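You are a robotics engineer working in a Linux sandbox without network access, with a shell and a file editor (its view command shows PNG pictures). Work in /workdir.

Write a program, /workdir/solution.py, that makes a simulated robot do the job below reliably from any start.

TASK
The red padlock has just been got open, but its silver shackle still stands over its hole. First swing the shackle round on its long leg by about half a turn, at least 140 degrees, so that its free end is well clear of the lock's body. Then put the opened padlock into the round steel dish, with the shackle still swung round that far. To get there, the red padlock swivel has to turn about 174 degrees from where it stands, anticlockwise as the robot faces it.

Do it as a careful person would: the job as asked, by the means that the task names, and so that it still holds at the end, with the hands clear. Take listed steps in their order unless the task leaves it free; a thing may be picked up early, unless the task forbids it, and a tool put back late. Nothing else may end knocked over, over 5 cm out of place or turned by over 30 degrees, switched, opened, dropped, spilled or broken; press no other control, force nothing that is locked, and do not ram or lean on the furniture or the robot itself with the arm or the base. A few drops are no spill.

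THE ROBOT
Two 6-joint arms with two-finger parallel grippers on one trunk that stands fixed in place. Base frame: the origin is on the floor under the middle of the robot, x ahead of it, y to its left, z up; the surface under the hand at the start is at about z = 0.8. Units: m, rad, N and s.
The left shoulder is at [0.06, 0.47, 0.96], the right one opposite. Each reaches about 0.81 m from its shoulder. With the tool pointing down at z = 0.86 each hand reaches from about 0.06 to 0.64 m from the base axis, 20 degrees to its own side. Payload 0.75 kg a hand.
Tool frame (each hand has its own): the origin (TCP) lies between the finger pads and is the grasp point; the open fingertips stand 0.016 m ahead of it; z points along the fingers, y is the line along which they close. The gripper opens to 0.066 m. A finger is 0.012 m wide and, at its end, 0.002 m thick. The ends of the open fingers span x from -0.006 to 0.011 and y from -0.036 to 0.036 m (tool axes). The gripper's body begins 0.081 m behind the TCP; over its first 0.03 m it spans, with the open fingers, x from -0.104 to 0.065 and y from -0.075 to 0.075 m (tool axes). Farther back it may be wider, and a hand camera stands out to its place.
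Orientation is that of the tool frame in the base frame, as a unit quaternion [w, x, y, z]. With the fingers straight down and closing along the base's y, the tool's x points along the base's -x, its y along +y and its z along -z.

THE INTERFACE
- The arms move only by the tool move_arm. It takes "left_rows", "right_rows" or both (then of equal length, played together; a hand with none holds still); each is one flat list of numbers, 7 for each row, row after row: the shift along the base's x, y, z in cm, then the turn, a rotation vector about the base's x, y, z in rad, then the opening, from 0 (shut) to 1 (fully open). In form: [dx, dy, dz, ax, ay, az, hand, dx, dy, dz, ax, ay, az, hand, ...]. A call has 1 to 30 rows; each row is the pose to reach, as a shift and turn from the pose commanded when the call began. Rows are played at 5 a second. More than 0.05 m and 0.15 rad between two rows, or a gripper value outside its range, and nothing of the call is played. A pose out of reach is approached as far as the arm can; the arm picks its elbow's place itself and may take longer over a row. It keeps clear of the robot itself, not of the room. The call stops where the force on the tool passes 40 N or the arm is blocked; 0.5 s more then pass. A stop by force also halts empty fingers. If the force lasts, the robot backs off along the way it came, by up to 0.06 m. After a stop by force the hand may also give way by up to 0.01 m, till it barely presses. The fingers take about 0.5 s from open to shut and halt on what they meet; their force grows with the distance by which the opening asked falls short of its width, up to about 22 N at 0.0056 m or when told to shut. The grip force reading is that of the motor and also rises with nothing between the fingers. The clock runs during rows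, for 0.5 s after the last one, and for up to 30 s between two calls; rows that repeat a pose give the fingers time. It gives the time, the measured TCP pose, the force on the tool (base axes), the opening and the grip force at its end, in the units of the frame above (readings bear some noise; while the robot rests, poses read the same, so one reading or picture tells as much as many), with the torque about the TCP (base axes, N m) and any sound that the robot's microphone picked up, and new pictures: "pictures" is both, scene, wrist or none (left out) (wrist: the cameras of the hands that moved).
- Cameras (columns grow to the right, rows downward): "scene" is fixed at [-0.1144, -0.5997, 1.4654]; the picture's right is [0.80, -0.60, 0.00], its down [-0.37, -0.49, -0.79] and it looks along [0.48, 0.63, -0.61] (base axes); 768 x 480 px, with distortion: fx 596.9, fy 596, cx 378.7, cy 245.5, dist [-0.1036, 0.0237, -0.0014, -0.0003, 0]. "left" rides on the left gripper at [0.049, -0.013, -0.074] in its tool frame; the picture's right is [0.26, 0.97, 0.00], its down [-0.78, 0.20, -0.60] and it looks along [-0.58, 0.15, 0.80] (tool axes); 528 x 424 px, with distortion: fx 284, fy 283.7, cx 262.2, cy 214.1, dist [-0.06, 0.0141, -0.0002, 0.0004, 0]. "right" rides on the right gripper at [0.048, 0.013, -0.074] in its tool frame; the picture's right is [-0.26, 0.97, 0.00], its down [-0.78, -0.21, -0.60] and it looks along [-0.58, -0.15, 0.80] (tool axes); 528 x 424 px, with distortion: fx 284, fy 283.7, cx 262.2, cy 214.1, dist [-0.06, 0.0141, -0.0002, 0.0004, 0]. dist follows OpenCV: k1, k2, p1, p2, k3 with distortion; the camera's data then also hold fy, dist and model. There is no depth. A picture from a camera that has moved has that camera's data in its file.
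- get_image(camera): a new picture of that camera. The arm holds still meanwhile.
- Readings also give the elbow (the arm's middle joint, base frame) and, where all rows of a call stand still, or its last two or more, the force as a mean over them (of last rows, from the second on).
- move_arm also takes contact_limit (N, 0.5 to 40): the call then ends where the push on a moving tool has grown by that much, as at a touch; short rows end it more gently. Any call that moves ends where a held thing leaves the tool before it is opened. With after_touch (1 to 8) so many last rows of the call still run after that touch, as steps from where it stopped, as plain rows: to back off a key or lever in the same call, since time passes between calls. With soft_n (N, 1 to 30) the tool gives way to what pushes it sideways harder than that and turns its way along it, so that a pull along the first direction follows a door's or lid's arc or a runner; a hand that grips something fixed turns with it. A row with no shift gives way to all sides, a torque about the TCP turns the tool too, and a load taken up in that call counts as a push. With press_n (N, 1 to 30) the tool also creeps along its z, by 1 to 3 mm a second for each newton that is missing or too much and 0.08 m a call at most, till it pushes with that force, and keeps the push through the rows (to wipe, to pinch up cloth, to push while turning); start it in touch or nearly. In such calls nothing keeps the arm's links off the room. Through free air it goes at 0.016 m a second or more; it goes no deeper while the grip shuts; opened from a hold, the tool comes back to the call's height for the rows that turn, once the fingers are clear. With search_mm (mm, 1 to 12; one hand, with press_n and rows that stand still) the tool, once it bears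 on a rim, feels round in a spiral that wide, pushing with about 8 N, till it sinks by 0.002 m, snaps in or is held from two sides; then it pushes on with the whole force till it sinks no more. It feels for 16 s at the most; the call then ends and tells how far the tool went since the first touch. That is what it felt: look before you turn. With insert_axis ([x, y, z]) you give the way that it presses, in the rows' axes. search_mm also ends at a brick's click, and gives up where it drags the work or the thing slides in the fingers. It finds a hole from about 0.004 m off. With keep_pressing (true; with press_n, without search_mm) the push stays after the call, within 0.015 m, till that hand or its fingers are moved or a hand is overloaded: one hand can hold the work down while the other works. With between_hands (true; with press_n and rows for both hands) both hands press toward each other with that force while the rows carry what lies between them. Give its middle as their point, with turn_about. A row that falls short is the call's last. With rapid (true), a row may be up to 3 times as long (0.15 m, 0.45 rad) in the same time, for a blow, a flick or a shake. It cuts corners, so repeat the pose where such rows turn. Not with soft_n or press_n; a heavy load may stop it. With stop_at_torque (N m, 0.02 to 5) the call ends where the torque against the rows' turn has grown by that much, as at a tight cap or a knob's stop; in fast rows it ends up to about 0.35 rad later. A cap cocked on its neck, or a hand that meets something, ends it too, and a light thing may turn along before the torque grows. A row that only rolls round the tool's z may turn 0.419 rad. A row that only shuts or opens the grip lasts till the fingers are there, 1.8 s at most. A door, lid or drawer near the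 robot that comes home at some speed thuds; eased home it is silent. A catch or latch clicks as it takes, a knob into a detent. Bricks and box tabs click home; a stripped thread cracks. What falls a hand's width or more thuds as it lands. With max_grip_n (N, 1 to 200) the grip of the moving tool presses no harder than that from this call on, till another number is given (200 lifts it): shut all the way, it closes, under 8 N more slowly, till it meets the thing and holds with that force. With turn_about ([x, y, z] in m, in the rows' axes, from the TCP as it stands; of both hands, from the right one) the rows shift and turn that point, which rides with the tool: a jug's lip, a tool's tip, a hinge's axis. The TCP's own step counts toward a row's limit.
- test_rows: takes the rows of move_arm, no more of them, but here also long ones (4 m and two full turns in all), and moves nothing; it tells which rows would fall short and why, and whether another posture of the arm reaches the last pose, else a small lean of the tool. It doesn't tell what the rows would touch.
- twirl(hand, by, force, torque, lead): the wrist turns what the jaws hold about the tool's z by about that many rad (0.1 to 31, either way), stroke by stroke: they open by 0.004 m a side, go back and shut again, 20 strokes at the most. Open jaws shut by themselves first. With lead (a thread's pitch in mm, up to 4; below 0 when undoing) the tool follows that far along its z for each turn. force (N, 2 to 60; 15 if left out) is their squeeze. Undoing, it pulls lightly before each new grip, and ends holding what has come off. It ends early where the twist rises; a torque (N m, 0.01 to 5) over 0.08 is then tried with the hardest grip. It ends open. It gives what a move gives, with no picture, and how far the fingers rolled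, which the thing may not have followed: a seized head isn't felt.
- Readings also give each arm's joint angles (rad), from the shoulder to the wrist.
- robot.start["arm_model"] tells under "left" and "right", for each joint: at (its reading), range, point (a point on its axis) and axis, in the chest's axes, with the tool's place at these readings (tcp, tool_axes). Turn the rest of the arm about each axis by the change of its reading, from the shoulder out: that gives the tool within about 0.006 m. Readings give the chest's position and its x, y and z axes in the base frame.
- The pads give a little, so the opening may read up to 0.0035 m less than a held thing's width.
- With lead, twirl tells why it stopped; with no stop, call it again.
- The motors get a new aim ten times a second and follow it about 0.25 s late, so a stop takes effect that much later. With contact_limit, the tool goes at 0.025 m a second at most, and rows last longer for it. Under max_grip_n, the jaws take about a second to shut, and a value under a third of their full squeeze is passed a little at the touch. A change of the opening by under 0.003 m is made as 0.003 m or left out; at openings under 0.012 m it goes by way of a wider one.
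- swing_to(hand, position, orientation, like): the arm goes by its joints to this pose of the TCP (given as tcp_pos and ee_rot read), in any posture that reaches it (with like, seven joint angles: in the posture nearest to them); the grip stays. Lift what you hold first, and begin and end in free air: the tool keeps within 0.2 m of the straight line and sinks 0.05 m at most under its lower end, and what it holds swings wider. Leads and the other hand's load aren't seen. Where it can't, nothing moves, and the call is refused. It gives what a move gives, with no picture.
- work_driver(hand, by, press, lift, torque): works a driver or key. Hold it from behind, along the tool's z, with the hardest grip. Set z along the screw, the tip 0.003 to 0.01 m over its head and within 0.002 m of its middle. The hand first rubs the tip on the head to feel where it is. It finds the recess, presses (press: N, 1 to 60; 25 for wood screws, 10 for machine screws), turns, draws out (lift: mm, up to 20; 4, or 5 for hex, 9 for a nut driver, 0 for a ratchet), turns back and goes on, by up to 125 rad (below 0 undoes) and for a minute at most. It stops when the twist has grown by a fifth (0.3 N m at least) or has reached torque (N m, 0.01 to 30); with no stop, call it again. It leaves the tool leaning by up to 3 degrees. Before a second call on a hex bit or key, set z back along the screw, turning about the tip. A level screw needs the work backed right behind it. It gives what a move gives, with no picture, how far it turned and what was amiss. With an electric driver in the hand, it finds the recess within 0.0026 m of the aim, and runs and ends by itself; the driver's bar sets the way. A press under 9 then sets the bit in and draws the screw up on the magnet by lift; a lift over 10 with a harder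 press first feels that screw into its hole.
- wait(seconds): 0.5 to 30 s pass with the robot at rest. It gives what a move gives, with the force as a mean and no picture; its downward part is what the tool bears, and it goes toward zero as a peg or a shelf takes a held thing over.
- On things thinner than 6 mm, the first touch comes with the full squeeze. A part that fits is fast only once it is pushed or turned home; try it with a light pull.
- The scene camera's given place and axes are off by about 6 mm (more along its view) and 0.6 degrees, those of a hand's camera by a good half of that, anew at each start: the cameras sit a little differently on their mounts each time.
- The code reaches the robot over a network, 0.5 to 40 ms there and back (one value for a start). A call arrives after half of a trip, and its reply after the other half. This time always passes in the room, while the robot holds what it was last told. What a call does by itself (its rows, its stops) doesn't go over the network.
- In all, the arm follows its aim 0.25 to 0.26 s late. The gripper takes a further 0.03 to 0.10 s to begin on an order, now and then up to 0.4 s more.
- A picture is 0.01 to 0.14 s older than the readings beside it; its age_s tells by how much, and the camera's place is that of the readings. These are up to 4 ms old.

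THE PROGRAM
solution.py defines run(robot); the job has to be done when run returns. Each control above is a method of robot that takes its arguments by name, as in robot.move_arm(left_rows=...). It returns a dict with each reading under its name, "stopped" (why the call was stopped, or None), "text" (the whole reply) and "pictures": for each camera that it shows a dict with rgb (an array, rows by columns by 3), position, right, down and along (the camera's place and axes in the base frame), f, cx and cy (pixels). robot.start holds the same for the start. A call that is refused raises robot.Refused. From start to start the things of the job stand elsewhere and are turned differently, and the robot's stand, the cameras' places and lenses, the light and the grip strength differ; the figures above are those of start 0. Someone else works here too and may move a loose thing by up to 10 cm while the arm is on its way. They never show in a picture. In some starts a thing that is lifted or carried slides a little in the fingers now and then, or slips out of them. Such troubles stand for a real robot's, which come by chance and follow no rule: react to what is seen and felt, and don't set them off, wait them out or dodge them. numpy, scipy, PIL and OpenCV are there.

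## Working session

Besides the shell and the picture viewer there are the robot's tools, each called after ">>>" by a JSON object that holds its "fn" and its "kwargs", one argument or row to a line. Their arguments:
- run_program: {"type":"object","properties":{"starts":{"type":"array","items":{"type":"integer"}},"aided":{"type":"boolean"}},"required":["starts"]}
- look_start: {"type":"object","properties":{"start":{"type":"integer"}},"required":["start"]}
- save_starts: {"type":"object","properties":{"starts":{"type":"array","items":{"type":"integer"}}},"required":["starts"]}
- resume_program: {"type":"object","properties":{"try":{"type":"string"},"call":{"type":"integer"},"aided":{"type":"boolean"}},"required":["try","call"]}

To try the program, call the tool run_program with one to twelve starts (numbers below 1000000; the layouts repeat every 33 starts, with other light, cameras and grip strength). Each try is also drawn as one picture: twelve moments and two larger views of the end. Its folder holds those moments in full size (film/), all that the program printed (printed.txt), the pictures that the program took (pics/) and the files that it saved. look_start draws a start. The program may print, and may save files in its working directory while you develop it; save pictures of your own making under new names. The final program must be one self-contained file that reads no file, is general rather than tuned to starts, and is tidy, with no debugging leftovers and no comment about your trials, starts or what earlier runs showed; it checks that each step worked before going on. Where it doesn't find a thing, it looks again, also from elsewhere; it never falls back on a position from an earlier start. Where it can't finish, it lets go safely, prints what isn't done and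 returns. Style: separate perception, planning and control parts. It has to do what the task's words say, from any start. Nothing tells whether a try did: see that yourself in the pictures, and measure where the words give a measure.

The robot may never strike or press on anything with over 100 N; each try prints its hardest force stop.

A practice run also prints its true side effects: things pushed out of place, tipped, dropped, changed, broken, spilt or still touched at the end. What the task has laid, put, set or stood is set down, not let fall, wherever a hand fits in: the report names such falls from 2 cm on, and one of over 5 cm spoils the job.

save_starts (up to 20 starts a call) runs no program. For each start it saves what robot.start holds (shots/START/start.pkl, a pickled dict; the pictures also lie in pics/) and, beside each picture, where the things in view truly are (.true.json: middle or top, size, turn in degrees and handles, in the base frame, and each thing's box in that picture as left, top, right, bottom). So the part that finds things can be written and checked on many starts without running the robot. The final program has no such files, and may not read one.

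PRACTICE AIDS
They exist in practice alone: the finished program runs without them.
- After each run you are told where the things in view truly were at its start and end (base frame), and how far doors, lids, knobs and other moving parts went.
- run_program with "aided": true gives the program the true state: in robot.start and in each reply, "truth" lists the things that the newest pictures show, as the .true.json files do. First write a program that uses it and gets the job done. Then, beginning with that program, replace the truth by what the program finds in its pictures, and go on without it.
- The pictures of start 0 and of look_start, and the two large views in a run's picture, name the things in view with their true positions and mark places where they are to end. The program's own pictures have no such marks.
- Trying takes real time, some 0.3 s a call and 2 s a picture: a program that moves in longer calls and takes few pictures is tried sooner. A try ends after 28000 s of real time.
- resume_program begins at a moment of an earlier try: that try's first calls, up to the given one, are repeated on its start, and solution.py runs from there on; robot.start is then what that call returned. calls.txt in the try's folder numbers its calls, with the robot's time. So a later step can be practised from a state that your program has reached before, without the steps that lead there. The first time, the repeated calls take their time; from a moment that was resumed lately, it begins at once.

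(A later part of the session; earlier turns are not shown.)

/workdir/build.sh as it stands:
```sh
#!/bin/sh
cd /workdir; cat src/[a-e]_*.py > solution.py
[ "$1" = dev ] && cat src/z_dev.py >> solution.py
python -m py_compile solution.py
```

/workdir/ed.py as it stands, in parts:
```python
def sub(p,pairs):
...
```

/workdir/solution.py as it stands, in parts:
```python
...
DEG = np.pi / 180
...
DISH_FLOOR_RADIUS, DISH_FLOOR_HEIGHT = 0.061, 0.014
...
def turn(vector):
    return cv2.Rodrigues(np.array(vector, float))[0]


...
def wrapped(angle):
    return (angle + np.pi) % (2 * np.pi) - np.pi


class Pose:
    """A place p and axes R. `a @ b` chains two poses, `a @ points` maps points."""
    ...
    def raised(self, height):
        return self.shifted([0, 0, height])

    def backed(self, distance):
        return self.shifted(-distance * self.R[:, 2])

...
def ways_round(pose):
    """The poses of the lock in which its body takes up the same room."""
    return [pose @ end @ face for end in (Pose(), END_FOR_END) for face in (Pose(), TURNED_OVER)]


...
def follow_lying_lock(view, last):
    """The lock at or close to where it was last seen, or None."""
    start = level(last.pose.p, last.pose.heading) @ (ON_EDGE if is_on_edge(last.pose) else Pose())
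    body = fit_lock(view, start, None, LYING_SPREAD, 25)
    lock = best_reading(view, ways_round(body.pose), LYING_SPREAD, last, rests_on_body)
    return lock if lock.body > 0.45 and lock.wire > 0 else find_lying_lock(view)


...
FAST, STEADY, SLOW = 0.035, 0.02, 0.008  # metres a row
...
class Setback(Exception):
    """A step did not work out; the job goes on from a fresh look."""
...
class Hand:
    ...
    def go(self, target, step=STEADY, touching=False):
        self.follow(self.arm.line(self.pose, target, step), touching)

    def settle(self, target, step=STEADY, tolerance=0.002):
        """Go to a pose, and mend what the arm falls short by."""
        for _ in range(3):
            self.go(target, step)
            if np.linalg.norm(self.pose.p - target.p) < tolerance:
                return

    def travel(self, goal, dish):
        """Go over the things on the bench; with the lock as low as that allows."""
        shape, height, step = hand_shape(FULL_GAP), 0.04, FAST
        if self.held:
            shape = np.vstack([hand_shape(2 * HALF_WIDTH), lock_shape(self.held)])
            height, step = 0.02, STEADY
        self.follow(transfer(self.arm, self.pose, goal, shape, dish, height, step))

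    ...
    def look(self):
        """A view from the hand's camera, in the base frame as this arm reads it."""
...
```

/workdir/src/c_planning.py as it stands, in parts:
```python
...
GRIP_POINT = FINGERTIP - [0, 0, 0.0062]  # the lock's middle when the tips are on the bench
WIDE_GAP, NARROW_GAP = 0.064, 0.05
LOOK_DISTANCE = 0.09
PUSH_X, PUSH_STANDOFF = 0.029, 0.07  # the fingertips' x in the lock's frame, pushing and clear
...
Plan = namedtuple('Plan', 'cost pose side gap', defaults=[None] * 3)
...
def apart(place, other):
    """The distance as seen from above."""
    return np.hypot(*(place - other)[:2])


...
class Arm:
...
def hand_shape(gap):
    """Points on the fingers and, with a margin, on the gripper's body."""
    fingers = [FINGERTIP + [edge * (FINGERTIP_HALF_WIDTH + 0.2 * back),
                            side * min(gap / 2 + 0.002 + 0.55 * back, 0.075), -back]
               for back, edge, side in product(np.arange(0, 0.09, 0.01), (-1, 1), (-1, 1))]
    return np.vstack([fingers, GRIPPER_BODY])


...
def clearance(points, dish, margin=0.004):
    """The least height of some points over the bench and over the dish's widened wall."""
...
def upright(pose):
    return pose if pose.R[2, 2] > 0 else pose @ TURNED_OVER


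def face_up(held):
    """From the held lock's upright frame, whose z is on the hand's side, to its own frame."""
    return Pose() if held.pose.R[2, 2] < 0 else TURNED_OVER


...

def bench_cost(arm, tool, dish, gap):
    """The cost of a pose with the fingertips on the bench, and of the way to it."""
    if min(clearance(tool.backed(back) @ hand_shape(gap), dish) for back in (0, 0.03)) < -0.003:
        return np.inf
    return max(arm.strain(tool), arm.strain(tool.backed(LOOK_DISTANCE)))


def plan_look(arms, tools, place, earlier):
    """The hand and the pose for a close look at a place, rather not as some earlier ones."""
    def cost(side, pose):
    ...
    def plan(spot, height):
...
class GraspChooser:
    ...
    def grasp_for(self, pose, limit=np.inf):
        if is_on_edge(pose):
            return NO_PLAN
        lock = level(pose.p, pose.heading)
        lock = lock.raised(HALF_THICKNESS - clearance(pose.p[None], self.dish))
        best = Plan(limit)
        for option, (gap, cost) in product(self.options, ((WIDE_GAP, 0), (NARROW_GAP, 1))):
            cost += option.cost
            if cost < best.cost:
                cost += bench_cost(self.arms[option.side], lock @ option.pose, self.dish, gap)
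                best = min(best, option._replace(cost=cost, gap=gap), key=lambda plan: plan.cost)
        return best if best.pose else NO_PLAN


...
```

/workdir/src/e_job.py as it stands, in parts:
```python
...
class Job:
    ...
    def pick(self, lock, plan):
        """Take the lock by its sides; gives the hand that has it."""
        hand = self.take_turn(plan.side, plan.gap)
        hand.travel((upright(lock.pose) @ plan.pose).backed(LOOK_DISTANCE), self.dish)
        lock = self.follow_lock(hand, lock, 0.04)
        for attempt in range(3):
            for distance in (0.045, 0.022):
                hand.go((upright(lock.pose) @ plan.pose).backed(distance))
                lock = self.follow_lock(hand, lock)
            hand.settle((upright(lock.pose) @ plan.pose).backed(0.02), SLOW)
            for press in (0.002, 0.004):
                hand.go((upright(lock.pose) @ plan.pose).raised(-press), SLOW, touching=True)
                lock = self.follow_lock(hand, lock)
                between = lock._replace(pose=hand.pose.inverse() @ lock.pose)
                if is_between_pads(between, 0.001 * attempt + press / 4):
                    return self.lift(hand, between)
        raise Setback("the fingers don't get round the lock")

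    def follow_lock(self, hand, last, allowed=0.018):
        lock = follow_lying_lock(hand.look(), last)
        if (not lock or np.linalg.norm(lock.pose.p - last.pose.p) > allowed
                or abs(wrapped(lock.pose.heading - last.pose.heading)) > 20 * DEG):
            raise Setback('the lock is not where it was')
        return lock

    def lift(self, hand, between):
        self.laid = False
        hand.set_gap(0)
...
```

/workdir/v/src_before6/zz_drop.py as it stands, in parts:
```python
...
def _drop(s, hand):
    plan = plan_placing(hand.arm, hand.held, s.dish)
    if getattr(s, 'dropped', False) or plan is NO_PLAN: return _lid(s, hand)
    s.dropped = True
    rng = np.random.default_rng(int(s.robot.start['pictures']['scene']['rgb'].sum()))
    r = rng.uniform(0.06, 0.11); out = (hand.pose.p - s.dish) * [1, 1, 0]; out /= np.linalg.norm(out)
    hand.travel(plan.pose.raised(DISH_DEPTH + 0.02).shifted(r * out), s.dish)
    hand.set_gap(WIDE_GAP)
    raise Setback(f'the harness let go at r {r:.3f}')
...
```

```bash
cd /workdir && sed -i 's/rng = np.random.default_rng(int(.*$/rng = np.random.default_rng()/; s/r = rng.uniform(0.06, 0.11)/r = rng.uniform(0.085, 0.12)/' src/zz_drop.py && cat src/zz_drop.py && ./build.sh dev && cat src/zz_drop.py >> solution.py
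```

```text
# ---- harness: let go of the lock near the rim once ----
_lid = Job.lay_in_dish
def _drop(s, hand):
    plan = plan_placing(hand.arm, hand.held, s.dish)
    if getattr(s, 'dropped', False) or plan is NO_PLAN: return _lid(s, hand)
    s.dropped = True
    rng = np.random.default_rng()
    r = rng.uniform(0.085, 0.12); out = (hand.pose.p - s.dish) * [1, 1, 0]; out /= np.linalg.norm(out)
    hand.travel(plan.pose.raised(DISH_DEPTH + 0.02).shifted(r * out), s.dish)
    hand.set_gap(WIDE_GAP)
    raise Setback(f'the harness let go at r {r:.3f}')
Job.lay_in_dish = _drop
```

>>> {"fn": "run_program", "kwargs": {
  "starts": [37,64,43,49,50,60]
}}

```text
start 37: the program ran to its end; ended at 179 s after 107 calls; force stops 0; side effects: none; picture: runs/028_start37/film.png
truly, at the start (base frame, m): red padlock middle [0.439, 0.0, 0.808], turned -90.0 degrees; steel parts dish middle [0.319, -0.198, 0.821], turned 113.0 degrees; red padlock shackle middle [0.404, 0.001, 0.807], slid to 0.008 (shut 0.0, open 0.008); red padlock key middle [0.457, 0.0, 0.808], turned -90.0 degrees; twenty-two millimetre spanner middle [0.538, -0.239, 0.804], turned -88.0 degrees; blue padlock shackle middle [0.632, 0.029, 0.809], slid to 0.0001 (shut 0.0, open 0.009)
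truly, at the end (base frame, m): red padlock middle [0.323, -0.211, 0.822], turned -95.0 degrees; steel parts dish middle [0.314, -0.2, 0.821], turned 120.0 degrees; red padlock key middle [0.341, -0.213, 0.822], turned -95.0 degrees; red padlock shackle middle [0.29, -0.182, 0.821], slid to 0.008 (shut 0.0, open 0.008); twenty-two millimetre spanner middle [0.538, -0.239, 0.804], turned -88.0 degrees; vice jaw middle [0.62, 0.42, 0.87], slid to -0.0 (shut 0.0, open 0.08); twenty-four millimetre spanner middle [0.546, -0.515, 0.805], turned 91.0 degrees
truly, parts that move: red padlock shackle slides from 0 (shut) to 8 (open) mm: 8 at the start, 8 to 8 on the way, 8 at the end; blue padlock shackle slides from 0 (shut) to 9 (open) mm: 0.1 at the start, 0.1 to 0.1 on the way, 0.1 at the end; vice jaw slides from 0 (shut) to 80 (open) mm: -0 at the start, -0 to -0 on the way, -0 at the end; vice screw bar turns from 0 (shut) to 200 (open) degrees: -0 at the start, -0 to -0 on the way, -0 at the end; red padlock cylinder turns from 0 (shut) to 75 (open) degrees: -0 at the start, -0 to -0 on the way, -0 at the end; small padlock shackle slides from 0 (shut) to 8 (open) mm: 0.1 at the start, 0.1 to 0.1 on the way, 0.1 at the end
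Looking again, as the harness let go at r 0.120.
Done: the opened padlock lies in the dish.

start 64: the program ran to its end; ended at 239 s after 152 calls; force stops 1, the hardest at 40 N; side effects: none; picture: runs/028_start64/film.png
truly, at the start (base frame, m): red padlock middle [0.439, 0.0, 0.808], turned -91.0 degrees; steel parts dish middle [0.382, -0.144, 0.821], turned -111.0 degrees; red padlock shackle middle [0.404, 0.001, 0.807], slid to 0.008 (shut 0.0, open 0.008); red padlock key middle [0.457, 0.0, 0.808], turned -91.0 degrees; twenty-two millimetre spanner middle [0.538, -0.239, 0.804], turned -88.0 degrees; blue padlock shackle middle [0.632, 0.029, 0.809], slid to 0.0001 (shut 0.0, open 0.009); blue padlock middle [0.662, 0.042, 0.809], turned -65.0 degrees; blue padlock key middle [0.681, 0.05, 0.809], turned -65.0 degrees; vice jaw middle [0.62, 0.42, 0.87], slid to -0.0 (shut 0.0, open 0.08)
truly, at the end (base frame, m): red padlock middle [0.303, -0.098, 0.822], turned -154.0 degrees; steel parts dish middle [0.312, -0.091, 0.821], turned -115.0 degrees; red padlock key middle [0.311, -0.115, 0.822], turned -154.0 degrees; twenty-two millimetre spanner middle [0.538, -0.239, 0.804], turned -88.0 degrees; twenty-four millimetre spanner middle [0.546, -0.515, 0.805], turned 91.0 degrees; red padlock shackle middle [0.31, -0.056, 0.825], slid to 0.008 (shut 0.0, open 0.008)
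truly, parts that move: red padlock shackle slides from 0 (shut) to 8 (open) mm: 8 at the start, 8 to 8 on the way, 8 at the end; blue padlock shackle slides from 0 (shut) to 9 (open) mm: 0.1 at the start, 0.1 to 0.1 on the way, 0.1 at the end; vice jaw slides from 0 (shut) to 80 (open) mm: -0 at the start, -0 to -0 on the way, -0 at the end; small padlock shackle slides from 0 (shut) to 8 (open) mm: 0.1 at the start, 0.1 to 0.1 on the way, 0.1 at the end; vice screw bar turns from 0 (shut) to 200 (open) degrees: -0 at the start, -0 to -0 on the way, -0 at the end
Looking again, as the harness let go at r 0.111.
Looking again, as the right arm was stopped: stopped in row 11 (right hand): the force on the tool passed its limit at 40 N (the readings are from after the stop); the commanded pose is now the measured one.
Looking again, as the lock is not where it was.
Done: the opened padlock lies in the dish.

start 43: the program ran to its end; ended at 207 s after 134 calls; force stops 0; side effects: none; picture: runs/028_start43/film.png
truly, at the start (base frame, m): red padlock middle [0.439, 0.0, 0.808], turned -91.0 degrees; steel parts dish middle [0.336, -0.357, 0.821], turned -60.0 degrees; red padlock shackle middle [0.404, 0.001, 0.807], slid to 0.008 (shut 0.0, open 0.008); red padlock key middle [0.457, 0.0, 0.808], turned -91.0 degrees; blue padlock shackle middle [0.632, 0.029, 0.809], slid to 0.0001 (shut 0.0, open 0.009); blue padlock middle [0.662, 0.042, 0.809], turned -65.0 degrees; blue padlock key middle [0.681, 0.05, 0.809], turned -65.0 degrees; twenty-two millimetre spanner middle [0.538, -0.239, 0.804], turned -88.0 degrees
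truly, at the end (base frame, m): red padlock middle [0.341, -0.344, 0.822], turned 46.0 degrees; steel parts dish middle [0.336, -0.357, 0.821], turned -60.0 degrees; red padlock key middle [0.328, -0.331, 0.822], turned 46.0 degrees; red padlock shackle middle [0.348, -0.387, 0.823], slid to 0.008 (shut 0.0, open 0.008); twenty-two millimetre spanner middle [0.538, -0.239, 0.804], turned -88.0 degrees; twenty-four millimetre spanner middle [0.546, -0.515, 0.805], turned 91.0 degrees
truly, parts that move: red padlock shackle slides from 0 (shut) to 8 (open) mm: 8 at the start, 8 to 8 on the way, 8 at the end; blue padlock shackle slides from 0 (shut) to 9 (open) mm: 0.1 at the start, 0.1 to 0.1 on the way, 0.1 at the end; small padlock shackle slides from 0 (shut) to 8 (open) mm: 0.1 at the start, 0.1 to 0.1 on the way, 0.1 at the end; vice jaw slides from 0 (shut) to 80 (open) mm: -0 at the start, -0 to -0 on the way, -0 at the end; vice screw bar turns from 0 (shut) to 200 (open) degrees: -0 at the start, -0 to -0 on the way, -0 at the end; big padlock shackle slides from 0 (shut) to 11 (open) mm: 0.1 at the start, 0.1 to 0.1 on the way, 0.1 at the end
Looking again, as the lock slipped out of the fingers.
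Looking again, as the lock slipped out of the fingers.
Done: the opened padlock lies in the dish.

start 49: the program ran to its end; ended at 202 s after 124 calls; force stops 0; side effects: none; picture: runs/028_start49/film.png
truly, at the start (base frame, m): red padlock middle [0.439, 0.0, 0.808], turned -91.0 degrees; steel parts dish middle [0.343, -0.228, 0.821], turned 21.0 degrees; red padlock shackle middle [0.404, 0.001, 0.807], slid to 0.008 (shut 0.0, open 0.008); red padlock key middle [0.457, 0.0, 0.808], turned -91.0 degrees; blue padlock shackle middle [0.632, 0.029, 0.809], slid to 0.0001 (shut 0.0, open 0.009); twenty-two millimetre spanner middle [0.538, -0.239, 0.804], turned -88.0 degrees; blue padlock middle [0.662, 0.042, 0.809], turned -65.0 degrees; blue padlock key middle [0.681, 0.05, 0.809], turned -65.0 degrees
truly, at the end (base frame, m): red padlock middle [0.352, -0.238, 0.822], turned -45.0 degrees; steel parts dish middle [0.342, -0.232, 0.821], turned 22.0 degrees; red padlock shackle middle [0.309, -0.245, 0.821], slid to 0.008 (shut 0.0, open 0.008); red padlock cylinder middle [0.358, -0.233, 0.822], turned to -0.0 degrees (shut 0.0, open 75.0); red padlock key middle [0.365, -0.225, 0.822], turned -45.0 degrees; twenty-two millimetre spanner middle [0.538, -0.239, 0.804], turned -88.0 degrees; vice jaw middle [0.62, 0.42, 0.87], slid to -0.0 (shut 0.0, open 0.08); twenty-four millimetre spanner middle [0.546, -0.515, 0.805], turned 91.0 degrees
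truly, parts that move: red padlock shackle slides from 0 (shut) to 8 (open) mm: 8 at the start, 8 to 8 on the way, 8 at the end; blue padlock shackle slides from 0 (shut) to 9 (open) mm: 0.1 at the start, 0.1 to 0.1 on the way, 0.1 at the end; vice jaw slides from 0 (shut) to 80 (open) mm: -0 at the start, -0 to -0 on the way, -0 at the end; small padlock shackle slides from 0 (shut) to 8 (open) mm: 0.1 at the start, 0.1 to 0.1 on the way, 0.1 at the end; vice screw bar turns from 0 (shut) to 200 (open) degrees: -0 at the start, -0 to -0 on the way, -0 at the end; red padlock cylinder turns from 0 (shut) to 75 (open) degrees: -0 at the start, -0 to -0 on the way, -0 at the end
Looking again, as the harness let go at r 0.117.
Done: the opened padlock lies in the dish.

start 50: the program ran to its end; ended at 176 s after 112 calls; force stops 0; side effects: none; picture: runs/028_start50/film.png
truly, at the start (base frame, m): red padlock middle [0.439, 0.0, 0.808], turned -90.0 degrees; steel parts dish middle [0.324, -0.285, 0.821], turned 112.0 degrees; red padlock shackle middle [0.404, 0.001, 0.807], slid to 0.008 (shut 0.0, open 0.008); red padlock key middle [0.457, 0.0, 0.808], turned -90.0 degrees; twenty-two millimetre spanner middle [0.538, -0.239, 0.804], turned -88.0 degrees; small padlock shackle middle [0.696, -0.332, 0.844], slid to 0.0001 (shut 0.0, open 0.008); twenty-four millimetre spanner middle [0.546, -0.515, 0.805], turned 91.0 degrees; blue padlock shackle middle [0.632, 0.029, 0.809], slid to 0.0001 (shut 0.0, open 0.009); small padlock middle [0.696, -0.332, 0.816], turned 145.0 degrees
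truly, at the end (base frame, m): red padlock middle [0.34, -0.283, 0.822], turned -4.0 degrees; steel parts dish middle [0.324, -0.285, 0.821], turned 112.0 degrees; red padlock shackle middle [0.312, -0.317, 0.821], slid to 0.008 (shut 0.0, open 0.008); red padlock key middle [0.342, -0.265, 0.822], turned -4.0 degrees; twenty-two millimetre spanner middle [0.538, -0.239, 0.804], turned -88.0 degrees; vice jaw middle [0.62, 0.42, 0.87], slid to -0.0 (shut 0.0, open 0.08); twenty-four millimetre spanner middle [0.546, -0.515, 0.805], turned 91.0 degrees
truly, parts that move: red padlock shackle slides from 0 (shut) to 8 (open) mm: 8 at the start, 8 to 8 on the way, 8 at the end; small padlock shackle slides from 0 (shut) to 8 (open) mm: 0.1 at the start, 0.1 to 0.1 on the way, 0.1 at the end; blue padlock shackle slides from 0 (shut) to 9 (open) mm: 0.1 at the start, 0.1 to 0.1 on the way, 0.1 at the end; vice jaw slides from 0 (shut) to 80 (open) mm: -0 at the start, -0 to -0 on the way, -0 at the end; red padlock cylinder turns from 0 (shut) to 75 (open) degrees: -0 at the start, -0 to -0 on the way, -0 at the end; vice screw bar turns from 0 (shut) to 200 (open) degrees: -0 at the start, -0 to -0 on the way, -0 at the end
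Looking again, as the harness let go at r 0.112.
Done: the opened padlock lies in the dish.

start 60: the program ran to its end; ended at 312 s after 187 calls; force stops 0; side effects: none; picture: runs/028_start60/film.png
truly, at the start (base frame, m): red padlock middle [0.389, 0.0, 0.808], turned -91.0 degrees; steel parts dish middle [0.345, -0.317, 0.821], turned 105.0 degrees; red padlock shackle middle [0.354, 0.001, 0.807], slid to 0.008 (shut 0.0, open 0.008); red padlock key middle [0.407, 0.0, 0.808], turned -91.0 degrees; twenty-two millimetre spanner middle [0.488, -0.239, 0.804], turned -88.0 degrees; blue padlock shackle middle [0.582, 0.029, 0.809], slid to 0.0001 (shut 0.0, open 0.009); small padlock shackle middle [0.646, -0.332, 0.844], slid to 0.0001 (shut 0.0, open 0.008); twenty-four millimetre spanner middle [0.496, -0.515, 0.805], turned 91.0 degrees; blue padlock middle [0.612, 0.042, 0.809], turned -65.0 degrees; small padlock middle [0.646, -0.332, 0.816], turned 145.0 degrees; blue padlock key middle [0.631, 0.05, 0.809], turned -65.0 degrees
truly, at the end (base frame, m): red padlock middle [0.3, -0.326, 0.822], turned 70.0 degrees; steel parts dish middle [0.297, -0.336, 0.821], turned 109.0 degrees; red padlock shackle middle [0.325, -0.362, 0.821], slid to 0.008 (shut 0.0, open 0.008); red padlock key middle [0.283, -0.32, 0.822], turned 70.0 degrees; twenty-two millimetre spanner middle [0.488, -0.239, 0.804], turned -88.0 degrees; twenty-four millimetre spanner middle [0.496, -0.515, 0.805], turned 91.0 degrees; small padlock shackle middle [0.646, -0.332, 0.844], slid to 0.0001 (shut 0.0, open 0.008); small padlock middle [0.646, -0.332, 0.816], turned 145.0 degrees
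truly, parts that move: red padlock shackle slides from 0 (shut) to 8 (open) mm: 8 at the start, 8 to 8 on the way, 8 at the end; blue padlock shackle slides from 0 (shut) to 9 (open) mm: 0.1 at the start, 0.1 to 0.1 on the way, 0.1 at the end; small padlock shackle slides from 0 (shut) to 8 (open) mm: 0.1 at the start, 0.1 to 0.1 on the way, 0.1 at the end; vice jaw slides from 0 (shut) to 80 (open) mm: -0 at the start, -0 to -0 on the way, -0 at the end; red padlock cylinder turns from 0 (shut) to 75 (open) degrees: -0 at the start, -0 to -0 on the way, -0 at the end; vice screw bar turns from 0 (shut) to 200 (open) degrees: -0 at the start, -0 to -0 on the way, -0 at the end; big padlock shackle slides from 0 (shut) to 11 (open) mm: 0.1 at the start, 0.1 to 0.1 on the way, 0.1 at the end
Looking again, as the harness let go at r 0.099.
Looking again, as the lock slipped out of the fingers.
Looking again, as the lock slipped out of the fingers.
Looking again, as the lock slipped out of the fingers.
Done: the opened padlock lies in the dish.
```

```bash
cd /workdir && for s in 64 60; do echo == $s; awk '/harness/{f=1} f' runs/028_start$s/trace.txt | cut -c1-190 | grep -v "red_places" | head -75; done
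```

```text
== 64
Looking again, as the harness let go at r 0.111.
84 let_go right n10 p[406. -57. 963.] err[ 0.7 -0.1  4.6][ 0.7 -0.5 -0. ] F[ 1. -0. -9.] gap 0.064 
   [18] find_dish: [ 0.302  -0.0822  0.814 ] (1.7s)
   [20] plan_look: cost 0.0 right None p[389.6 -66.2 926. ] x[-0.7  -0.7  -0.17] z[ 0.12  0.12 -0.98] (0.1s)
87 find_lock/travel right n4 p[388. -68. 922.] err[-1.4 -1.9 -3.5][-0.2  0.2 -0.5] F[2. 2. 4.] gap 0.064 
   [20] find_lying_lock: p[428.7 -41.9 811.2] x[-0.37 -0.91  0.19] z[0.4  0.03 0.92] phi 140 b 0.50 w 0.44 (0.5s)
      fit_dish [ 0.319 -0.072  0.819] support 0.59
   [21] find_dish: None (0.6s)
   grasp cost 1.5 right 0.064 p[-1.6  0.  10.1] x[ 0.99  0.   -0.14] z[-0.14  0.   -0.99]
91 pick/travel right n10 p[442. -68. 899.] err[-21.8 -18.5  -5.5][-0.4 -0.4 -0.3] F[-20. -16.  -2.] gap 0.064 
   [22] follow_lying_lock: p[427.3 -38.2 814.3] x[-0.62 -0.78 -0.03] z[ 0.11 -0.13  0.99] phi 139 b 0.66 w 0.41 (0.2s)
94 advance/pick right n10 p[431. -47. 866.] err[ 0.5  1.3 -2.4][-0.1  0.   0.1] F[19. 19. -2.] gap 0.064 
   [23] follow_lying_lock: p[431.5 -40.5 808.4] x[-0.51 -0.82  0.26] z[ 0.46 -0.    0.89] phi 172 b 0.60 w 0.61 (0.2s)
   CALL ['go', '_follow', 'follow', 'play'] stopped in row 11 (right hand): the force on the tool passed its limit at 40 N (the readings are from after the stop); the commanded pose is now t
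97 advance/pick right n10 p[443. -46. 864.] err[-2.8 -4.4 27. ][ 1.9 -2.9 -0.4] F[-10.  -9.   0.] gap 0.064 stopped in row 11 (right hand): the force on the tool passed its limit at 40 N (th
Looking again, as the right arm was stopped: stopped in row 11 (right hand): the force on the tool passed its limit at 40 N (the readings are from after the stop); the commanded pose is now 
101 let_go right n10 p[445. -64. 952.] err[-19.  -10.1   8.3][ 1.5 -1.8  0.3] F[ 6.  6. -6.] gap 0.064 
102 let_go/regain_posture right n1 p[446. -64. 975.] err[ 1.3  0.4 15.1][ 1.7 -2.  -0.1] F[ 7.  7. -3.] gap 0.064 
   CALL ['run', 'finish', 'let_go', 'regain_posture'] None [] [ 0.433 -0.286  1.861  0.002  1.599  0.422] [ 0.4295 -0.3133  1.8639  0.0004  1.5918  0.4286]
   [24] find_dish: [ 0.303  -0.0834  0.814 ] (1.6s)
   [26] plan_look: cost 0.9 left None p[380.5  -0.7 912.7] x[-0.33  0.8  -0.5 ] z[ 0.19 -0.46 -0.87] (0.0s)
111 find_lock/travel left n14 p[382.  -2. 907.] err[ 1.3 -1.1 -5.4][ 0.7  0.2 -0.3] F[-11.  16.   0.] gap 0.064 
   [26] find_lying_lock: p[ 461.8 -106.3  781.1] x[-0.13 -0.96  0.25] z[-0.    0.25  0.97] phi 117 b 0.63 w 0.54 (0.6s)
   grasp cost 1.2 right 0.064 p[-0.4  0.  10.2] x[ 0.97  0.   -0.26] z[-0.26  0.   -0.97]
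116 park/travel left n14 p[ 296.  358. 1066.] err[-3.5 -2.3 -4.4][ 0.3  0.5 -0.3] F[ 7. -5. -1.] gap 0.064 
121 pick/travel right n12 p[ 456. -104.  876.] err[-2.3 -0.3 -4.9][-0.2  0.5  0.1] F[-12. -11.   1.] gap 0.064 
   [27] follow_lying_lock: p[430.3 -12.9 794. ] x[ 0.17 -0.98 -0.03] z[ 0.06 -0.02  1.  ] phi 63 b 0.39 w 0.16 (0.7s)
Looking again, as the lock is not where it was.
125 let_go right n10 p[ 455. -104.  958.] err[ 0.1 -0.3  2.4][-0.  -0.2  0.2] F[ -1.  -0. -10.] gap 0.064 
   [28] find_dish: [ 0.3028 -0.0824  0.814 ] (1.7s)
   [30] plan_look: cost 0.9 right None p[408.9 -70.3 926. ] x[ 0.38 -0.91 -0.17] z[-0.07  0.16 -0.98] (0.1s)
129 find_lock/travel right n6 p[408. -73. 924.] err[-0.6 -2.4 -2.1][-0.1 -0.  -0.1] F[18. 18.  0.] gap 0.064 
   [30] find_lying_lock: p[423.7 -45.1 821.7] x[-0.64 -0.76 -0.05] z[ 0.07 -0.12  0.99] phi 77 b 0.56 w 0.30 (0.6s)
      fit_dish [ 0.32  -0.072  0.822] support 0.60
   [31] find_dish: None (0.6s)
   grasp cost 1.2 right 0.064 p[-0.4  0.  10.2] x[ 0.97  0.   -0.26] z[-0.26  0.   -0.97]
134 pick/travel right n10 p[418. -72. 917.] err[1.7 1.9 0.2][-0.1  0.4  0.1] F[16. 16. -1.] gap 0.064 
   [32] follow_lying_lock: p[433.6 -36.7 807.3] x[-0.48 -0.83  0.3 ] z[0.48 0.04 0.88] phi 113 b 0.69 w 0.22 (0.2s)
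138 advance/pick right n14 p[450. -48. 859.] err[-3.4 -3.6  0.7][-0.1 -0.4 -0.1] F[-19. -15.   0.] gap 0.064 
   [33] follow_lying_lock: p[430.  -42.1 822.2] x[-0.42 -0.82  0.39] z[0.5  0.15 0.85] phi 94 b 0.93 w 0.41 (0.2s)
139 advance/pick right n2 p[432. -53. 851.] err[-11.5 -11.1  -0.6][ 0.4 -0.3 -0.6] F[-1. -1.  4.] gap 0.064 
   [34] follow_lying_lock: p[428.1 -47.6 825.8] x[-0.45 -0.88  0.15] z[0.05 0.14 0.99] phi 91 b 0.46 w 0.43 (0.2s)
145 pick/settle right n24 p[426. -46. 855.] err[-1.6  1.3 -1.2][ 0.1 -0.3  0.3] F[18. 20. -3.] gap 0.064 
146 pick/settle right n1 p[427. -50. 856.] err[-0.5 -2.5 -0.2][-0.6  0.4  0.1] F[-17. -17.  -2.] gap 0.064 
146 pick/settle right n1 p[427. -48. 856.] err[-0.4 -0.2 -0.3][ 0.1  0.4 -0.2] F[-2. -1.  5.] gap 0.064 
148 advance/pick right n3 p[430. -46. 837.] err[1.3 0.2 3.2][ 0.2 -0.3 -0.1] F[-4. -6.  6.] gap 0.0637 
   [35] follow_lying_lock: p[426.5 -45.1 809.1] x[-0.25 -0.97 -0.05] z[ 0.02 -0.06  1.  ] phi 114 b 0.86 w 0.78 (0.2s)
151 advance/pick right n13 p[434. -38. 839.] err[ 6.9  7.1 23.8][ 2.5 -1.6 -1.8] F[16. 19.  8.] gap 0.0633 
   [36] follow_lying_lock: p[428.5 -45.8 811.4] x[-0.26 -0.97 -0.03] z[ 0.01 -0.04  1.  ] phi 117 b 0.81 w 0.50 (0.1s)
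153 advance/pick right n2 p[428. -60. 862.] err[ 1.5 -1.5 -2.6][ 0.2 -0.3  0.1] F[14. 15. -5.] gap 0.064 
   [37] follow_lying_lock: p[428.4 -44.2 811.7] x[-0.25 -0.97 -0.05] z[ 0.01 -0.05  1.  ] phi 119 b 0.91 w 0.82 (0.1s)
154 advance/pick right n2 p[428. -53. 847.] err[ 0.3 -2.2  4.3][-0.1 -0.6 -0.1] F[-6. -8.  6.] gap 0.0637 
   [38] follow_lying_lock: p[428.5 -45.2 811.4] x[-0.26 -0.97 -0.04] z[ 0.02 -0.05  1.  ] phi 119 b 0.86 w 0.81 (0.2s)
155 pick/settle right n1 p[429. -51. 844.] err[0.8 0.4 3.7][ 0.4 -0.4 -0.1] F[-10. -12.   6.] gap 0.0637 
156 pick/settle right n1 p[429. -50. 843.] err[1.2 0.8 2. ][ 0.4 -0.  -0.5] F[-10. -11.   7.] gap 0.0637 
157 pick/settle right n1 p[429. -50. 843.] err[1.1 0.8 1.9][ 0.1 -0.1 -0.5] F[-6. -8.  8.] gap 0.0633 
158 advance/pick right n3 p[437. -41. 830.] err[ 8.2  4.6 10.6][ 1.4 -1.1 -0.9] F[-2. -6. 13.] gap 0.063 
   [39] follow_lying_lock: p[428.4 -46.1 812. ] x[-0.25 -0.97 -0.02] z[ 0.02 -0.03  1.  ] phi 117 b 0.83 w 0.63 (0.1s)
159 advance/pick right n2 p[437. -45. 829.] err[ 8.5  1.3 11.1][ 1.3 -0.7 -1.9] F[ 6.  2. 12.] gap 0.0626 
   [40] follow_lying_lock: p[428.2 -46.2 812. ] x[-0.25 -0.97 -0.02] z[ 0.02 -0.02  1.  ] phi 117 b 0.84 w 0.70 (0.2s)
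161 advance/pick right n3 p[424. -59. 864.] err[-2.5 -0.9 -1.4][-0.6  0.2  0.6] F[15. 16. -5.] gap 0.064 
   [41] follow_lying_lock: p[427.9 -44.  811.1] x[-0.25 -0.97 -0.05] z[ 0.01 -0.05  1.  ] phi 119 b 0.91 w 0.82 (0.2s)
162 advance/pick right n2 p[426. -49. 839.] err[-0.3  1.6 -3.5][-0.3  0.3  0.2] F[5. 4. 8.] gap 0.064 
   [42] follow_lying_lock: p[428.7 -45.6 811.2] x[-0.26 -0.96 -0.04] z[ 0.01 -0.05  1.  ] phi 119 b 0.91 w 0.81 (0.2s)
164 pick/settle right n1 p[426. -50. 840.] err[-1.8  1.2 -0.3][ 0.  -0.2  0.2] F[16. 17. -4.] gap 0.064 
164 pick/settle right n1 p[427. -53. 841.] err[-1.  -1.   0.3][-0.2  0.1  0.1] F[-2.  0. -8.] gap 0.064 
166 advance/pick right n3 p[433. -44. 828.] err[3.8 2.3 8.6][ 1.2 -0.7 -0.3] F[ -7. -11.   9.] gap 0.0637 
   [43] follow_lying_lock: p[428.7 -46.3 811.8] x[-0.26 -0.96 -0.02] z[ 0.02 -0.03  1.  ] phi 118 b 0.93 w 0.74 (0.2s)
167 advance/pick right n2 p[434. -44. 825.] err[4.8 1.7 6.9][ 0.9 -0.3 -1. ] F[-10. -13.   6.] gap 0.0637 
   [44] follow_lying_lock: p[428.7 -46.1 811.7] x[-0.26 -0.97 -0.02] z[ 0.02 -0.02  1.  ] phi 119 b 0.91 w 0.74 (0.2s)
170 pick/lift right n3 p[431. -43. 839.] err[ 0.1  0.2 -3.4][-0.1  0.3  0.1] F[  3.   4. -10.] gap 0.0367 
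   [45] find_held_lock: p[ 7.  -0.3  9.6] x[ 0.96  0.02 -0.27] z[-0.27  0.01 -0.96] phi 118 b 0.71 w 0.75 (0.7s)
   [46] find_dish: None (1.8s)
   [47] plan_station: cost 1.1 None None p[370.3  39.7 855.9] x[-0.01  0.91  0.41] z[ 0.01  0.41 -0.91] (0.1s)
184 swing/travel right n41 p[369.  40. 850.] err[-1.6 -0.2 -6. ][-0.1  0.4  0.5] F[-0. -1.  4.] gap 0.0367 
== 60
Looking again, as the harness let go at r 0.099.
87 let_go right n10 p[ 360. -209.  964.] err[-0.2  0.1  2. ][ 0.1 -0.   0.1] F[ -2.   0. -10.] gap 0.0642 
   [19] find_dish: [ 0.345  -0.3198  0.814 ] (1.7s)
   [21] plan_look: cost 0.2 right None p[ 373.6 -235.7  926. ] x[ 0.91 -0.38 -0.17] z[-0.16  0.07 -0.98] (0.1s)
90 find_lock/travel right n4 p[ 373. -235.  927.] err[-0.6  0.9  1.3][ 0.2 -0.1  0. ] F[15. 11.  0.] gap 0.0642 
   [21] find_lying_lock: p[ 365.3 -218.7  806. ] x[ 0.88 -0.48 -0.04] z[ 0.05 -0.    1.  ] phi 105 b 0.54 w 0.74 (0.5s)
      fit_dish [ 0.345 -0.31   0.816] support 0.79
   [22] find_dish: [ 0.3452 -0.3102  0.814 ] (0.5s)
   grasp cost inf None None None
   [23] plan_freeing: cost 0.0 right None p[ 3.8  9.9 19.5] x[-0.71 -0.71  0.  ] z[ 0.  0. -1.] (0.1s)
96 free/travel right n18 p[ 370. -209.  916.] err[ 0.7 -0.   0.8][0.1 0.  0.1] F[12. 10.  2.] gap 0.0642 
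   [23] follow_lying_lock: p[ 365.9 -214.9  806.2] x[ 0.87 -0.49  0.05] z[-0.05  0.01  1.  ] phi 107 b 0.60 w 0.67 (0.1s)
98 advance/free right n3 p[ 368. -206.  872.] err[-1.3 -0.8 -3.8][-0.2  0.4  0. ] F[3. 2. 7.] gap 0.0642 
   [24] follow_lying_lock: p[ 363.3 -214.5  805.6] x[ 0.87 -0.49  0.04] z[-0.07 -0.04  1.  ] phi 85 b 0.80 w 0.54 (0.2s)
101 free/settle right n4 p[ 366. -204.  844.] err[-1.   0.4 -1.1][ 0.   0.3 -0.1] F[3. 2. 6.] gap 0.0 
103 advance/free right n3 p[ 368. -203.  830.] err[0.5 2.  5.3][ 0.4 -0.2  0.2] F[ 4.  3. 21.] gap 0.0 
105 advance/free right n7 p[ 381. -152.  831.] err[2.6 0.  5.8][ 0.  -0.6 -0.3] F[-12. -15.   9.] gap 0.0 
109 let_go right n10 p[ 381. -150.  911.] err[0.1 1.1 0.3][ 0.2  0.2 -0.1] F[ -1.  -1. -10.] gap 0.0 
   [25] find_dish: None (1.6s)
113 park/travel right n10 p[ 300. -361. 1070.] err[ 0.5 -1.1  0.5][ 0.  -0.2 -0.5] F[ 0.  2. -9.] gap 0.0 
   [26] find_dish: [ 0.2968 -0.339   0.814 ] (1.7s)
   [28] plan_look: cost 0.6 right None p[ 353.8 -176.7  926. ] x[-0.98  0.   -0.17] z[ 0.17 -0.   -0.98] (0.0s)
119 find_lock/travel right n9 p[ 353. -176.  925.] err[-1.   0.4 -0.8][ 0.1 -0.1  0. ] F[ -9. -12.   0.] gap 0.0642 
   [28] find_lying_lock: p[ 380.8 -162.2  810. ] x[ 0.86 -0.51  0.02] z[-0.01  0.02  1.  ] phi 92 b 0.81 w 0.53 (0.5s)
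   grasp cost 0.9 right 0.064 p[-0.4  0.  10.2] x[ 0.97  0.   -0.26] z[-0.26  0.   -0.97]
125 pick/travel right n24 p[ 399. -171.  908.] err[0.  1.  0.6][-0.1 -0.1  0.4] F[-16. -10.  -2.] gap 0.0642 
   [29] follow_lying_lock: p[ 377.2 -166.2  805. ] x[ 0.85 -0.53  0.01] z[-0.03 -0.03  1.  ] phi 86 b 0.61 w 0.48 (0.2s)
127 advance/pick right n3 p[ 384. -174.  858.] err[-0.8 -0.1 -0.4][-0.1  0.5  0.1] F[2. 3. 6.] gap 0.0642 
   [30] follow_lying_lock: p[ 374.6 -165.2  804.1] x[ 0.87 -0.5  -0.  ] z[ 0. -0.  1.] phi 91 b 0.70 w 0.46 (0.1s)
128 advance/pick right n2 p[ 382. -168.  835.] err[ 2.4  0.1 -0.8][ 0.2 -0.6 -0.2] F[-14. -11.   2.] gap 0.0642 
   [31] follow_lying_lock: p[ 372.8 -164.4  804.4] x[ 0.86 -0.51  0.06] z[-0.06  0.02  1.  ] phi 93 b 0.76 w 0.57 (0.1s)
129 pick/settle right n2 p[ 374. -167.  834.] err[-0.9 -0.4 -0.6][-0.1  0.3  0.2] F[16. 11. -5.] gap 0.0642 
131 advance/pick right n3 p[ 372. -164.  817.] err[ 0.3 -0.3  4. ][-0.2 -0.2 -0. ] F[ 8.  4. 17.] gap 0.0651 
   [32] follow_lying_lock: p[ 372.3 -163.9  805.6] x[ 0.86 -0.5   0.08] z[-0.08  0.02  1.  ] phi 95 b 0.80 w 0.54 (0.2s)
   CALL ['go', '_follow', 'follow', 'play'] stopped in row 4 (right hand): the held thing left the tool; the commanded pose is now the measured one [] [ 0.691  0.489  1.658  0.215  1.065 -2.
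135 pick/lift right n3 p[ 370. -165.  838.] err[-1.1  1.3  1.5][-0.3 -0.2  0. ] F[-5. -4. -2.] gap 0.0 stopped in row 4 (right hand): the held thing left the tool; the commanded pose is now 
Looking again, as the lock slipped out of the fingers.
139 let_go right n10 p[ 385. -167.  926.] err[5.  4.4 9.7][ 0.9 -1.2 -0. ] F[ -1.   0. -10.] gap 0.0 
140 let_go/regain_posture right n2 p[ 392. -164.  969.] err[6.3 2.9 9.3][ 0.9 -1.4 -0.2] F[ -1.   0. -10.] gap 0.0 
   CALL ['run', 'finish', 'let_go', 'regain_posture'] None [] [ 0.435 -0.29   1.864  0.     1.587  0.428] [ 0.4299 -0.3137  1.8652  0.0003  1.5907  0.4288]
   [33] find_dish: [ 0.2964 -0.3394  0.814 ] (1.9s)
   [35] plan_look: cost 0.5 right None p[ 350.9 -175.9  926. ] x[-0.98  0.   -0.17] z[ 0.17 -0.   -0.98] (0.1s)
149 find_lock/travel right n9 p[ 351. -175.  926.] err[0.1 1.2 0.3][-0.  -0.1  0.1] F[ -9. -11.  -0.] gap 0.0645 
   [35] find_lying_lock: p[ 378.3 -161.   809.5] x[ 0.84 -0.54  0.03] z[-0.02  0.03  1.  ] phi 93 b 0.87 w 0.56 (0.6s)
   grasp cost 0.9 right 0.064 p[-0.4  0.  10.2] x[ 0.97  0.   -0.26] z[-0.26  0.   -0.97]
155 pick/travel right n23 p[ 396. -170.  908.] err[-0.1  0.2  0.7][ 0.  -0.3  0. ] F[-16. -11.  -2.] gap 0.0645 
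   [36] follow_lying_lock: p[ 374.1 -164.8  804.8] x[ 0.83 -0.56  0.03] z[-0.04 -0.    1.  ] phi 87 b 0.66 w 0.48 (0.2s)
157 advance/pick right n3 p[ 382. -170.  858.] err[ 0.9  0.9 -0.9][0.1 0.2 0.1] F[3. 2. 6.] gap 0.0645 
   [37] follow_lying_lock: p[ 370.8 -163.4  804. ] x[ 0.85 -0.53  0.06] z[-0.06  0.02  1.  ] phi 97 b 0.80 w 0.56 (0.2s)
158 advance/pick right n2 p[ 372. -166.  835.] err[-0.9 -0.2 -0.7][ 0.2 -0.1 -0.1] F[4. 1. 6.] gap 0.0645 
   [38] follow_lying_lock: p[ 369.9 -162.8  804.5] x[ 0.85 -0.53  0.06] z[-0.06  0.01  1.  ] phi 96 b 0.81 w 0.58 (0.2s)
159 pick/settle right n1 p[ 374. -163.  835.] err[1.6 1.7 0.8][-0.1 -0.5 -0.2] F[-13. -12.   2.] gap 0.0645 
160 pick/settle right n1 p[ 371. -167.  833.] err[-1.2 -1.8 -1.5][-0.4  0.2  0.1] F[3. 4. 3.] gap 0.0645 
161 pick/settle right n1 p[ 373. -165.  834.] err[ 0.5 -0.5 -0.4][-0.1 -0.  -0.2] F[-12.  -9.   3.] gap 0.0645 
162 advance/pick right n3 p[ 371. -162.  817.] err[1.7 0.2 3.9][ 0.1 -0.3 -0.2] F[ 6.  4. 16.] gap 0.0651 
   [39] follow_lying_lock: p[ 369.2 -162.5  805.1] x[ 0.85 -0.53  0.07] z[-0.07  0.02  1.  ] phi 96 b 0.76 w 0.57 (0.1s)
166 pick/lift right n3 p[ 365. -167.  834.] err[-3.9 -1.1 -2.1][-0.5  0.4  0.3] F[ -2.  -2. -12.] gap 0.0372 
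   [40] find_held_lock: p[ 2.1 -0.3 10.9] x[ 0.96 -0.   -0.27] z[-0.27  0.01 -0.96] phi 97 b 0.71 w 0.57 (0.7s)
   [41] find_dish: None (1.8s)
   [42] plan_station: cost 0.8 None None p[370.2  -6.4 859.1] x[0.01 0.91 0.41] z[ 0.01  0.41 -0.91] (0.1s)
   CALL ['travel', '_follow', 'follow', 'play'] stopped in row 14 (right hand): the held thing left the tool; the commanded pose is now the measured one [] [ 0.744  0.475  1.618  0.251  1.03
172 swing/travel right n56 p[ 368. -130.  855.] err[  -2.7 -123.2   -3.9][ -10.4   53.2 -170. ] F[-6. -6. -1.] gap 0.0 stopped in row 14 (right hand): the held thing left the tool; the comma
Looking again, as the lock slipped out of the fingers.
176 let_go right n10 p[ 378. -138.  943.] err[3.3 2.4 9.3][ 0.9 -1.  -0.2] F[-2.  0. -9.] gap 0.0 
177 let_go/regain_posture right n1 p[ 381. -136.  970.] err[3.2 2.2 9.6][ 1.2 -1.1 -0.2] F[ -2.   1. -10.] gap 0.0 
   CALL ['run', 'finish', 'let_go', 'regain_posture'] None [] [ 0.435 -0.286  1.862  0.     1.587  0.424] [ 0.4299 -0.3137  1.8652  0.0003  1.5907  0.4288]
   [42] find_dish: [ 0.296  -0.3404  0.814 ] (1.8s)
   [44] plan_look: cost 0.5 right None p[ 350.5 -149.4  926. ] x[-0.98  0.   -0.17] z[ 0.17 -0.   -0.98] (0.0s)
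185 find_lock/travel right n10 p[ 351. -150.  927.] err[ 0.9 -0.2  0.7][ 0.2  0.1 -0.2] F[ -7. -10.   0.] gap 0.0639 
   [44] find_lying_lock: p[ 377.6 -132.9  808.4] x[ 0.29 -0.96  0.03] z[-0.11  0.    0.99] phi 88 b 0.89 w 0.76 (0.6s)
   grasp cost 1.0 right 0.064 p[-0.4  0.  10.2] x[ 0.97  0.   -0.26] z[-0.26  0.   -0.97]
190 pick/travel right n18 p[ 374. -153.  905.] err[ 0.1  1.3 -0.4][-0.1 -0.1 -0.1] F[2. 2. 7.] gap 0.0639 
   [45] follow_lying_lock: p[ 373.6 -134.1  808.2] x[ 0.28 -0.96 -0.  ] z[-0.01 -0.01  1.  ] phi 103 b 0.73 w 0.63 (0.1s)
192 advance/pick right n3 p[ 376. -146.  862.] err[-0.5 -0.7  0.3][ 0.2 -0.   0.2] F[-13.  -8.   2.] gap 0.0639 
   [46] follow_lying_lock: p[ 371.7 -134.8  805.8] x[ 0.28 -0.96  0.04] z[-0.06  0.03  1.  ] phi 92 b 0.76 w 0.58 (0.2s)
```

View /workdir/runs/028_start64/film.png

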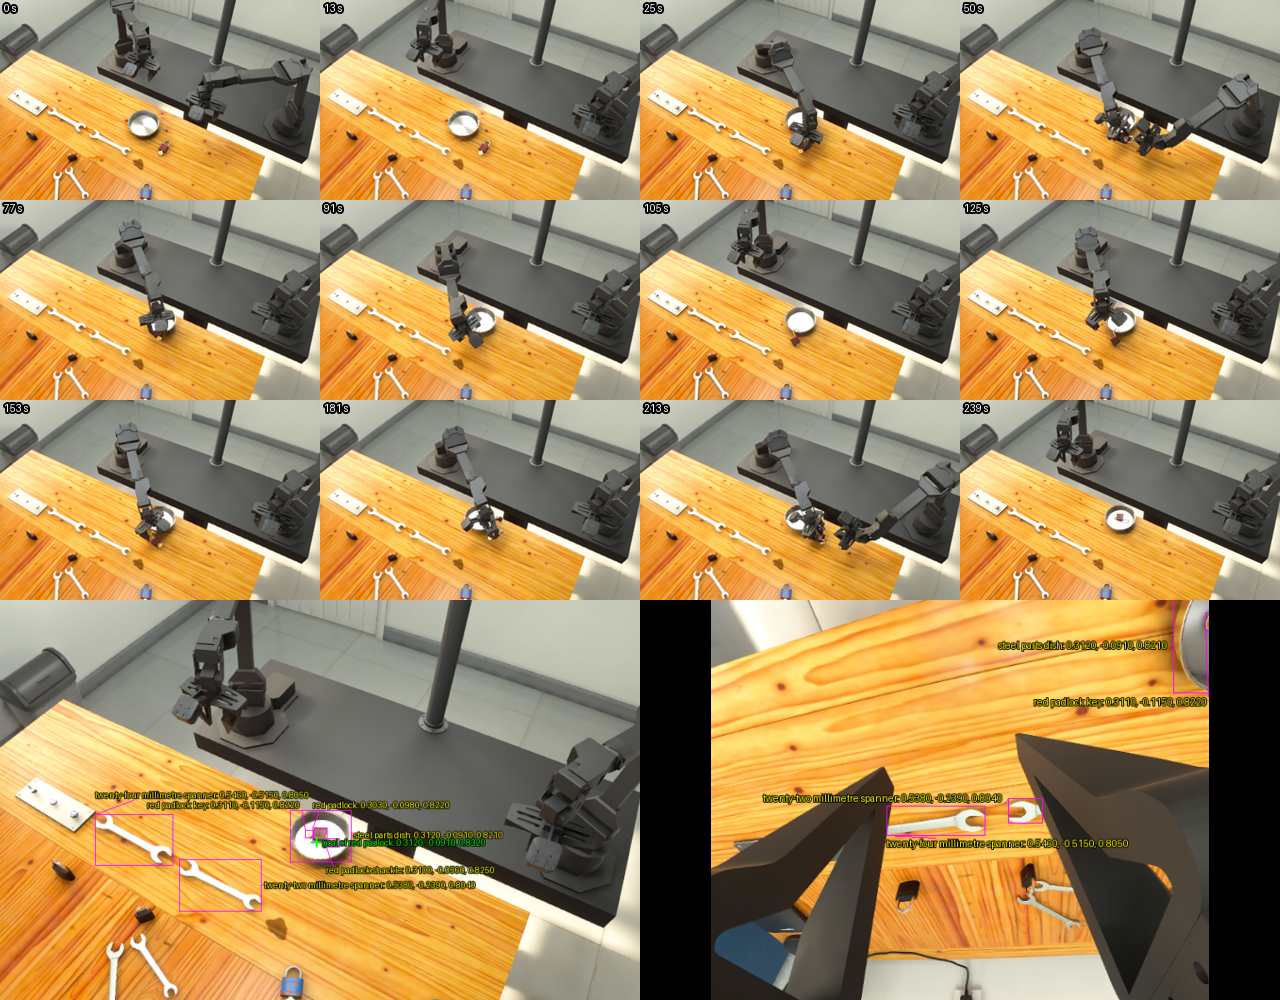

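```bash
cd /workdir && cat > /tmp/e1.py <<'EOF'
import sys; sys.path.insert(0, '/workdir')
from ed import sub
sub('c_planning.py', [
("WIDE_GAP, NARROW_GAP = 0.064, 0.05\n", "WIDE_GAP, NARROW_GAP, TIGHT_GAP = 0.064, 0.05, 0.046\n"),
('''def face_up(held):''', '''def grasp_frame(pose):
    """The upright lock's frame, rolled no farther than lets both fingers get down beside it."""
    pose = upright(pose)
    roll = np.arctan2(pose.R[2, 1], pose.R[2, 2])
    return pose @ Pose(R=turn([np.clip(roll, -8 * DEG, 8 * DEG) - roll, 0, 0]))


def face_up(held):'''),
('''def bench_cost(arm, tool, dish, gap):
    """The cost of a pose with the fingertips on the bench, and of the way to it."""
    if min(clearance(tool.backed(back) @ hand_shape(gap), dish) for back in (0, 0.03)) < -0.003:
        return np.inf
''', '''def bench_cost(arm, tool, dish, gap):
    """The cost of a pose with the fingertips on the bench, and of the way to it.

    With the tight gap, a finger may slide down the inside of the dish's wall.
    """
    room = min(clearance(tool.backed(back) @ hand_shape(gap), dish) for back in (0, 0.03))
    if room < (-0.025 if gap == TIGHT_GAP else -0.003):
        return np.inf
'''),
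('''        best = Plan(limit)
        for option, (gap, cost) in product(self.options, ((WIDE_GAP, 0), (NARROW_GAP, 1))):
''', '''        gaps = [(WIDE_GAP, 0), (NARROW_GAP, 1)]
        if apart(pose.p, self.dish) < DISH_FLOOR_RADIUS:
            gaps.append((TIGHT_GAP, 5))
        best = Plan(limit)
        for option, (gap, cost) in product(self.options, gaps):
'''),
])
sub('e_job.py', [
('''        hand.travel((upright(lock.pose) @ plan.pose).backed(LOOK_DISTANCE), self.dish)
''', '''        hand.travel((grasp_frame(lock.pose) @ plan.pose).backed(LOOK_DISTANCE), self.dish)
'''),
("hand.go((upright(lock.pose) @ plan.pose).backed(distance))", "hand.go((grasp_frame(lock.pose) @ plan.pose).backed(distance))"),
("hand.settle((upright(lock.pose) @ plan.pose).backed(0.02), SLOW)", "hand.settle((grasp_frame(lock.pose) @ plan.pose).backed(0.02), SLOW)"),
("hand.go((upright(lock.pose) @ plan.pose).raised(-press), SLOW, touching=True)", "hand.go((grasp_frame(lock.pose) @ plan.pose).raised(-press), SLOW, touching=True)"),
('''    def follow_lock(self, hand, last, allowed=0.018):
        lock = follow_lying_lock(hand.look(), last)
        if (not lock or np.linalg.norm(lock.pose.p - last.pose.p) > allowed
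                or abs(wrapped(lock.pose.heading - last.pose.heading)) > 20 * DEG):
            raise Setback('the lock is not where it was')
        return lock
''', '''    def follow_lock(self, hand, last, allowed=0.018):
        """The lock from closer by; which way round its body lies doesn't matter to the fingers."""
        lock = follow_lying_lock(hand.look(), last)
        if lock and np.linalg.norm(lock.pose.p - last.pose.p) < allowed:
            for pose in ways_round(lock.pose):
                if abs(wrapped(pose.heading - last.pose.heading)) < 20 * DEG:
                    return lock._replace(pose=pose)
        raise Setback('the lock is not where it was')
'''),
])
EOF
python /tmp/e1.py && sed -i 's/r = rng.uniform(0.085, 0.12)/r = rng.uniform(0.055, 0.075)/' src/zz_drop.py && ./build.sh dev && cat src/zz_drop.py >> solution.py && awk 'length>100' src/[a-e]_*.py
```

```text
(no output)
```

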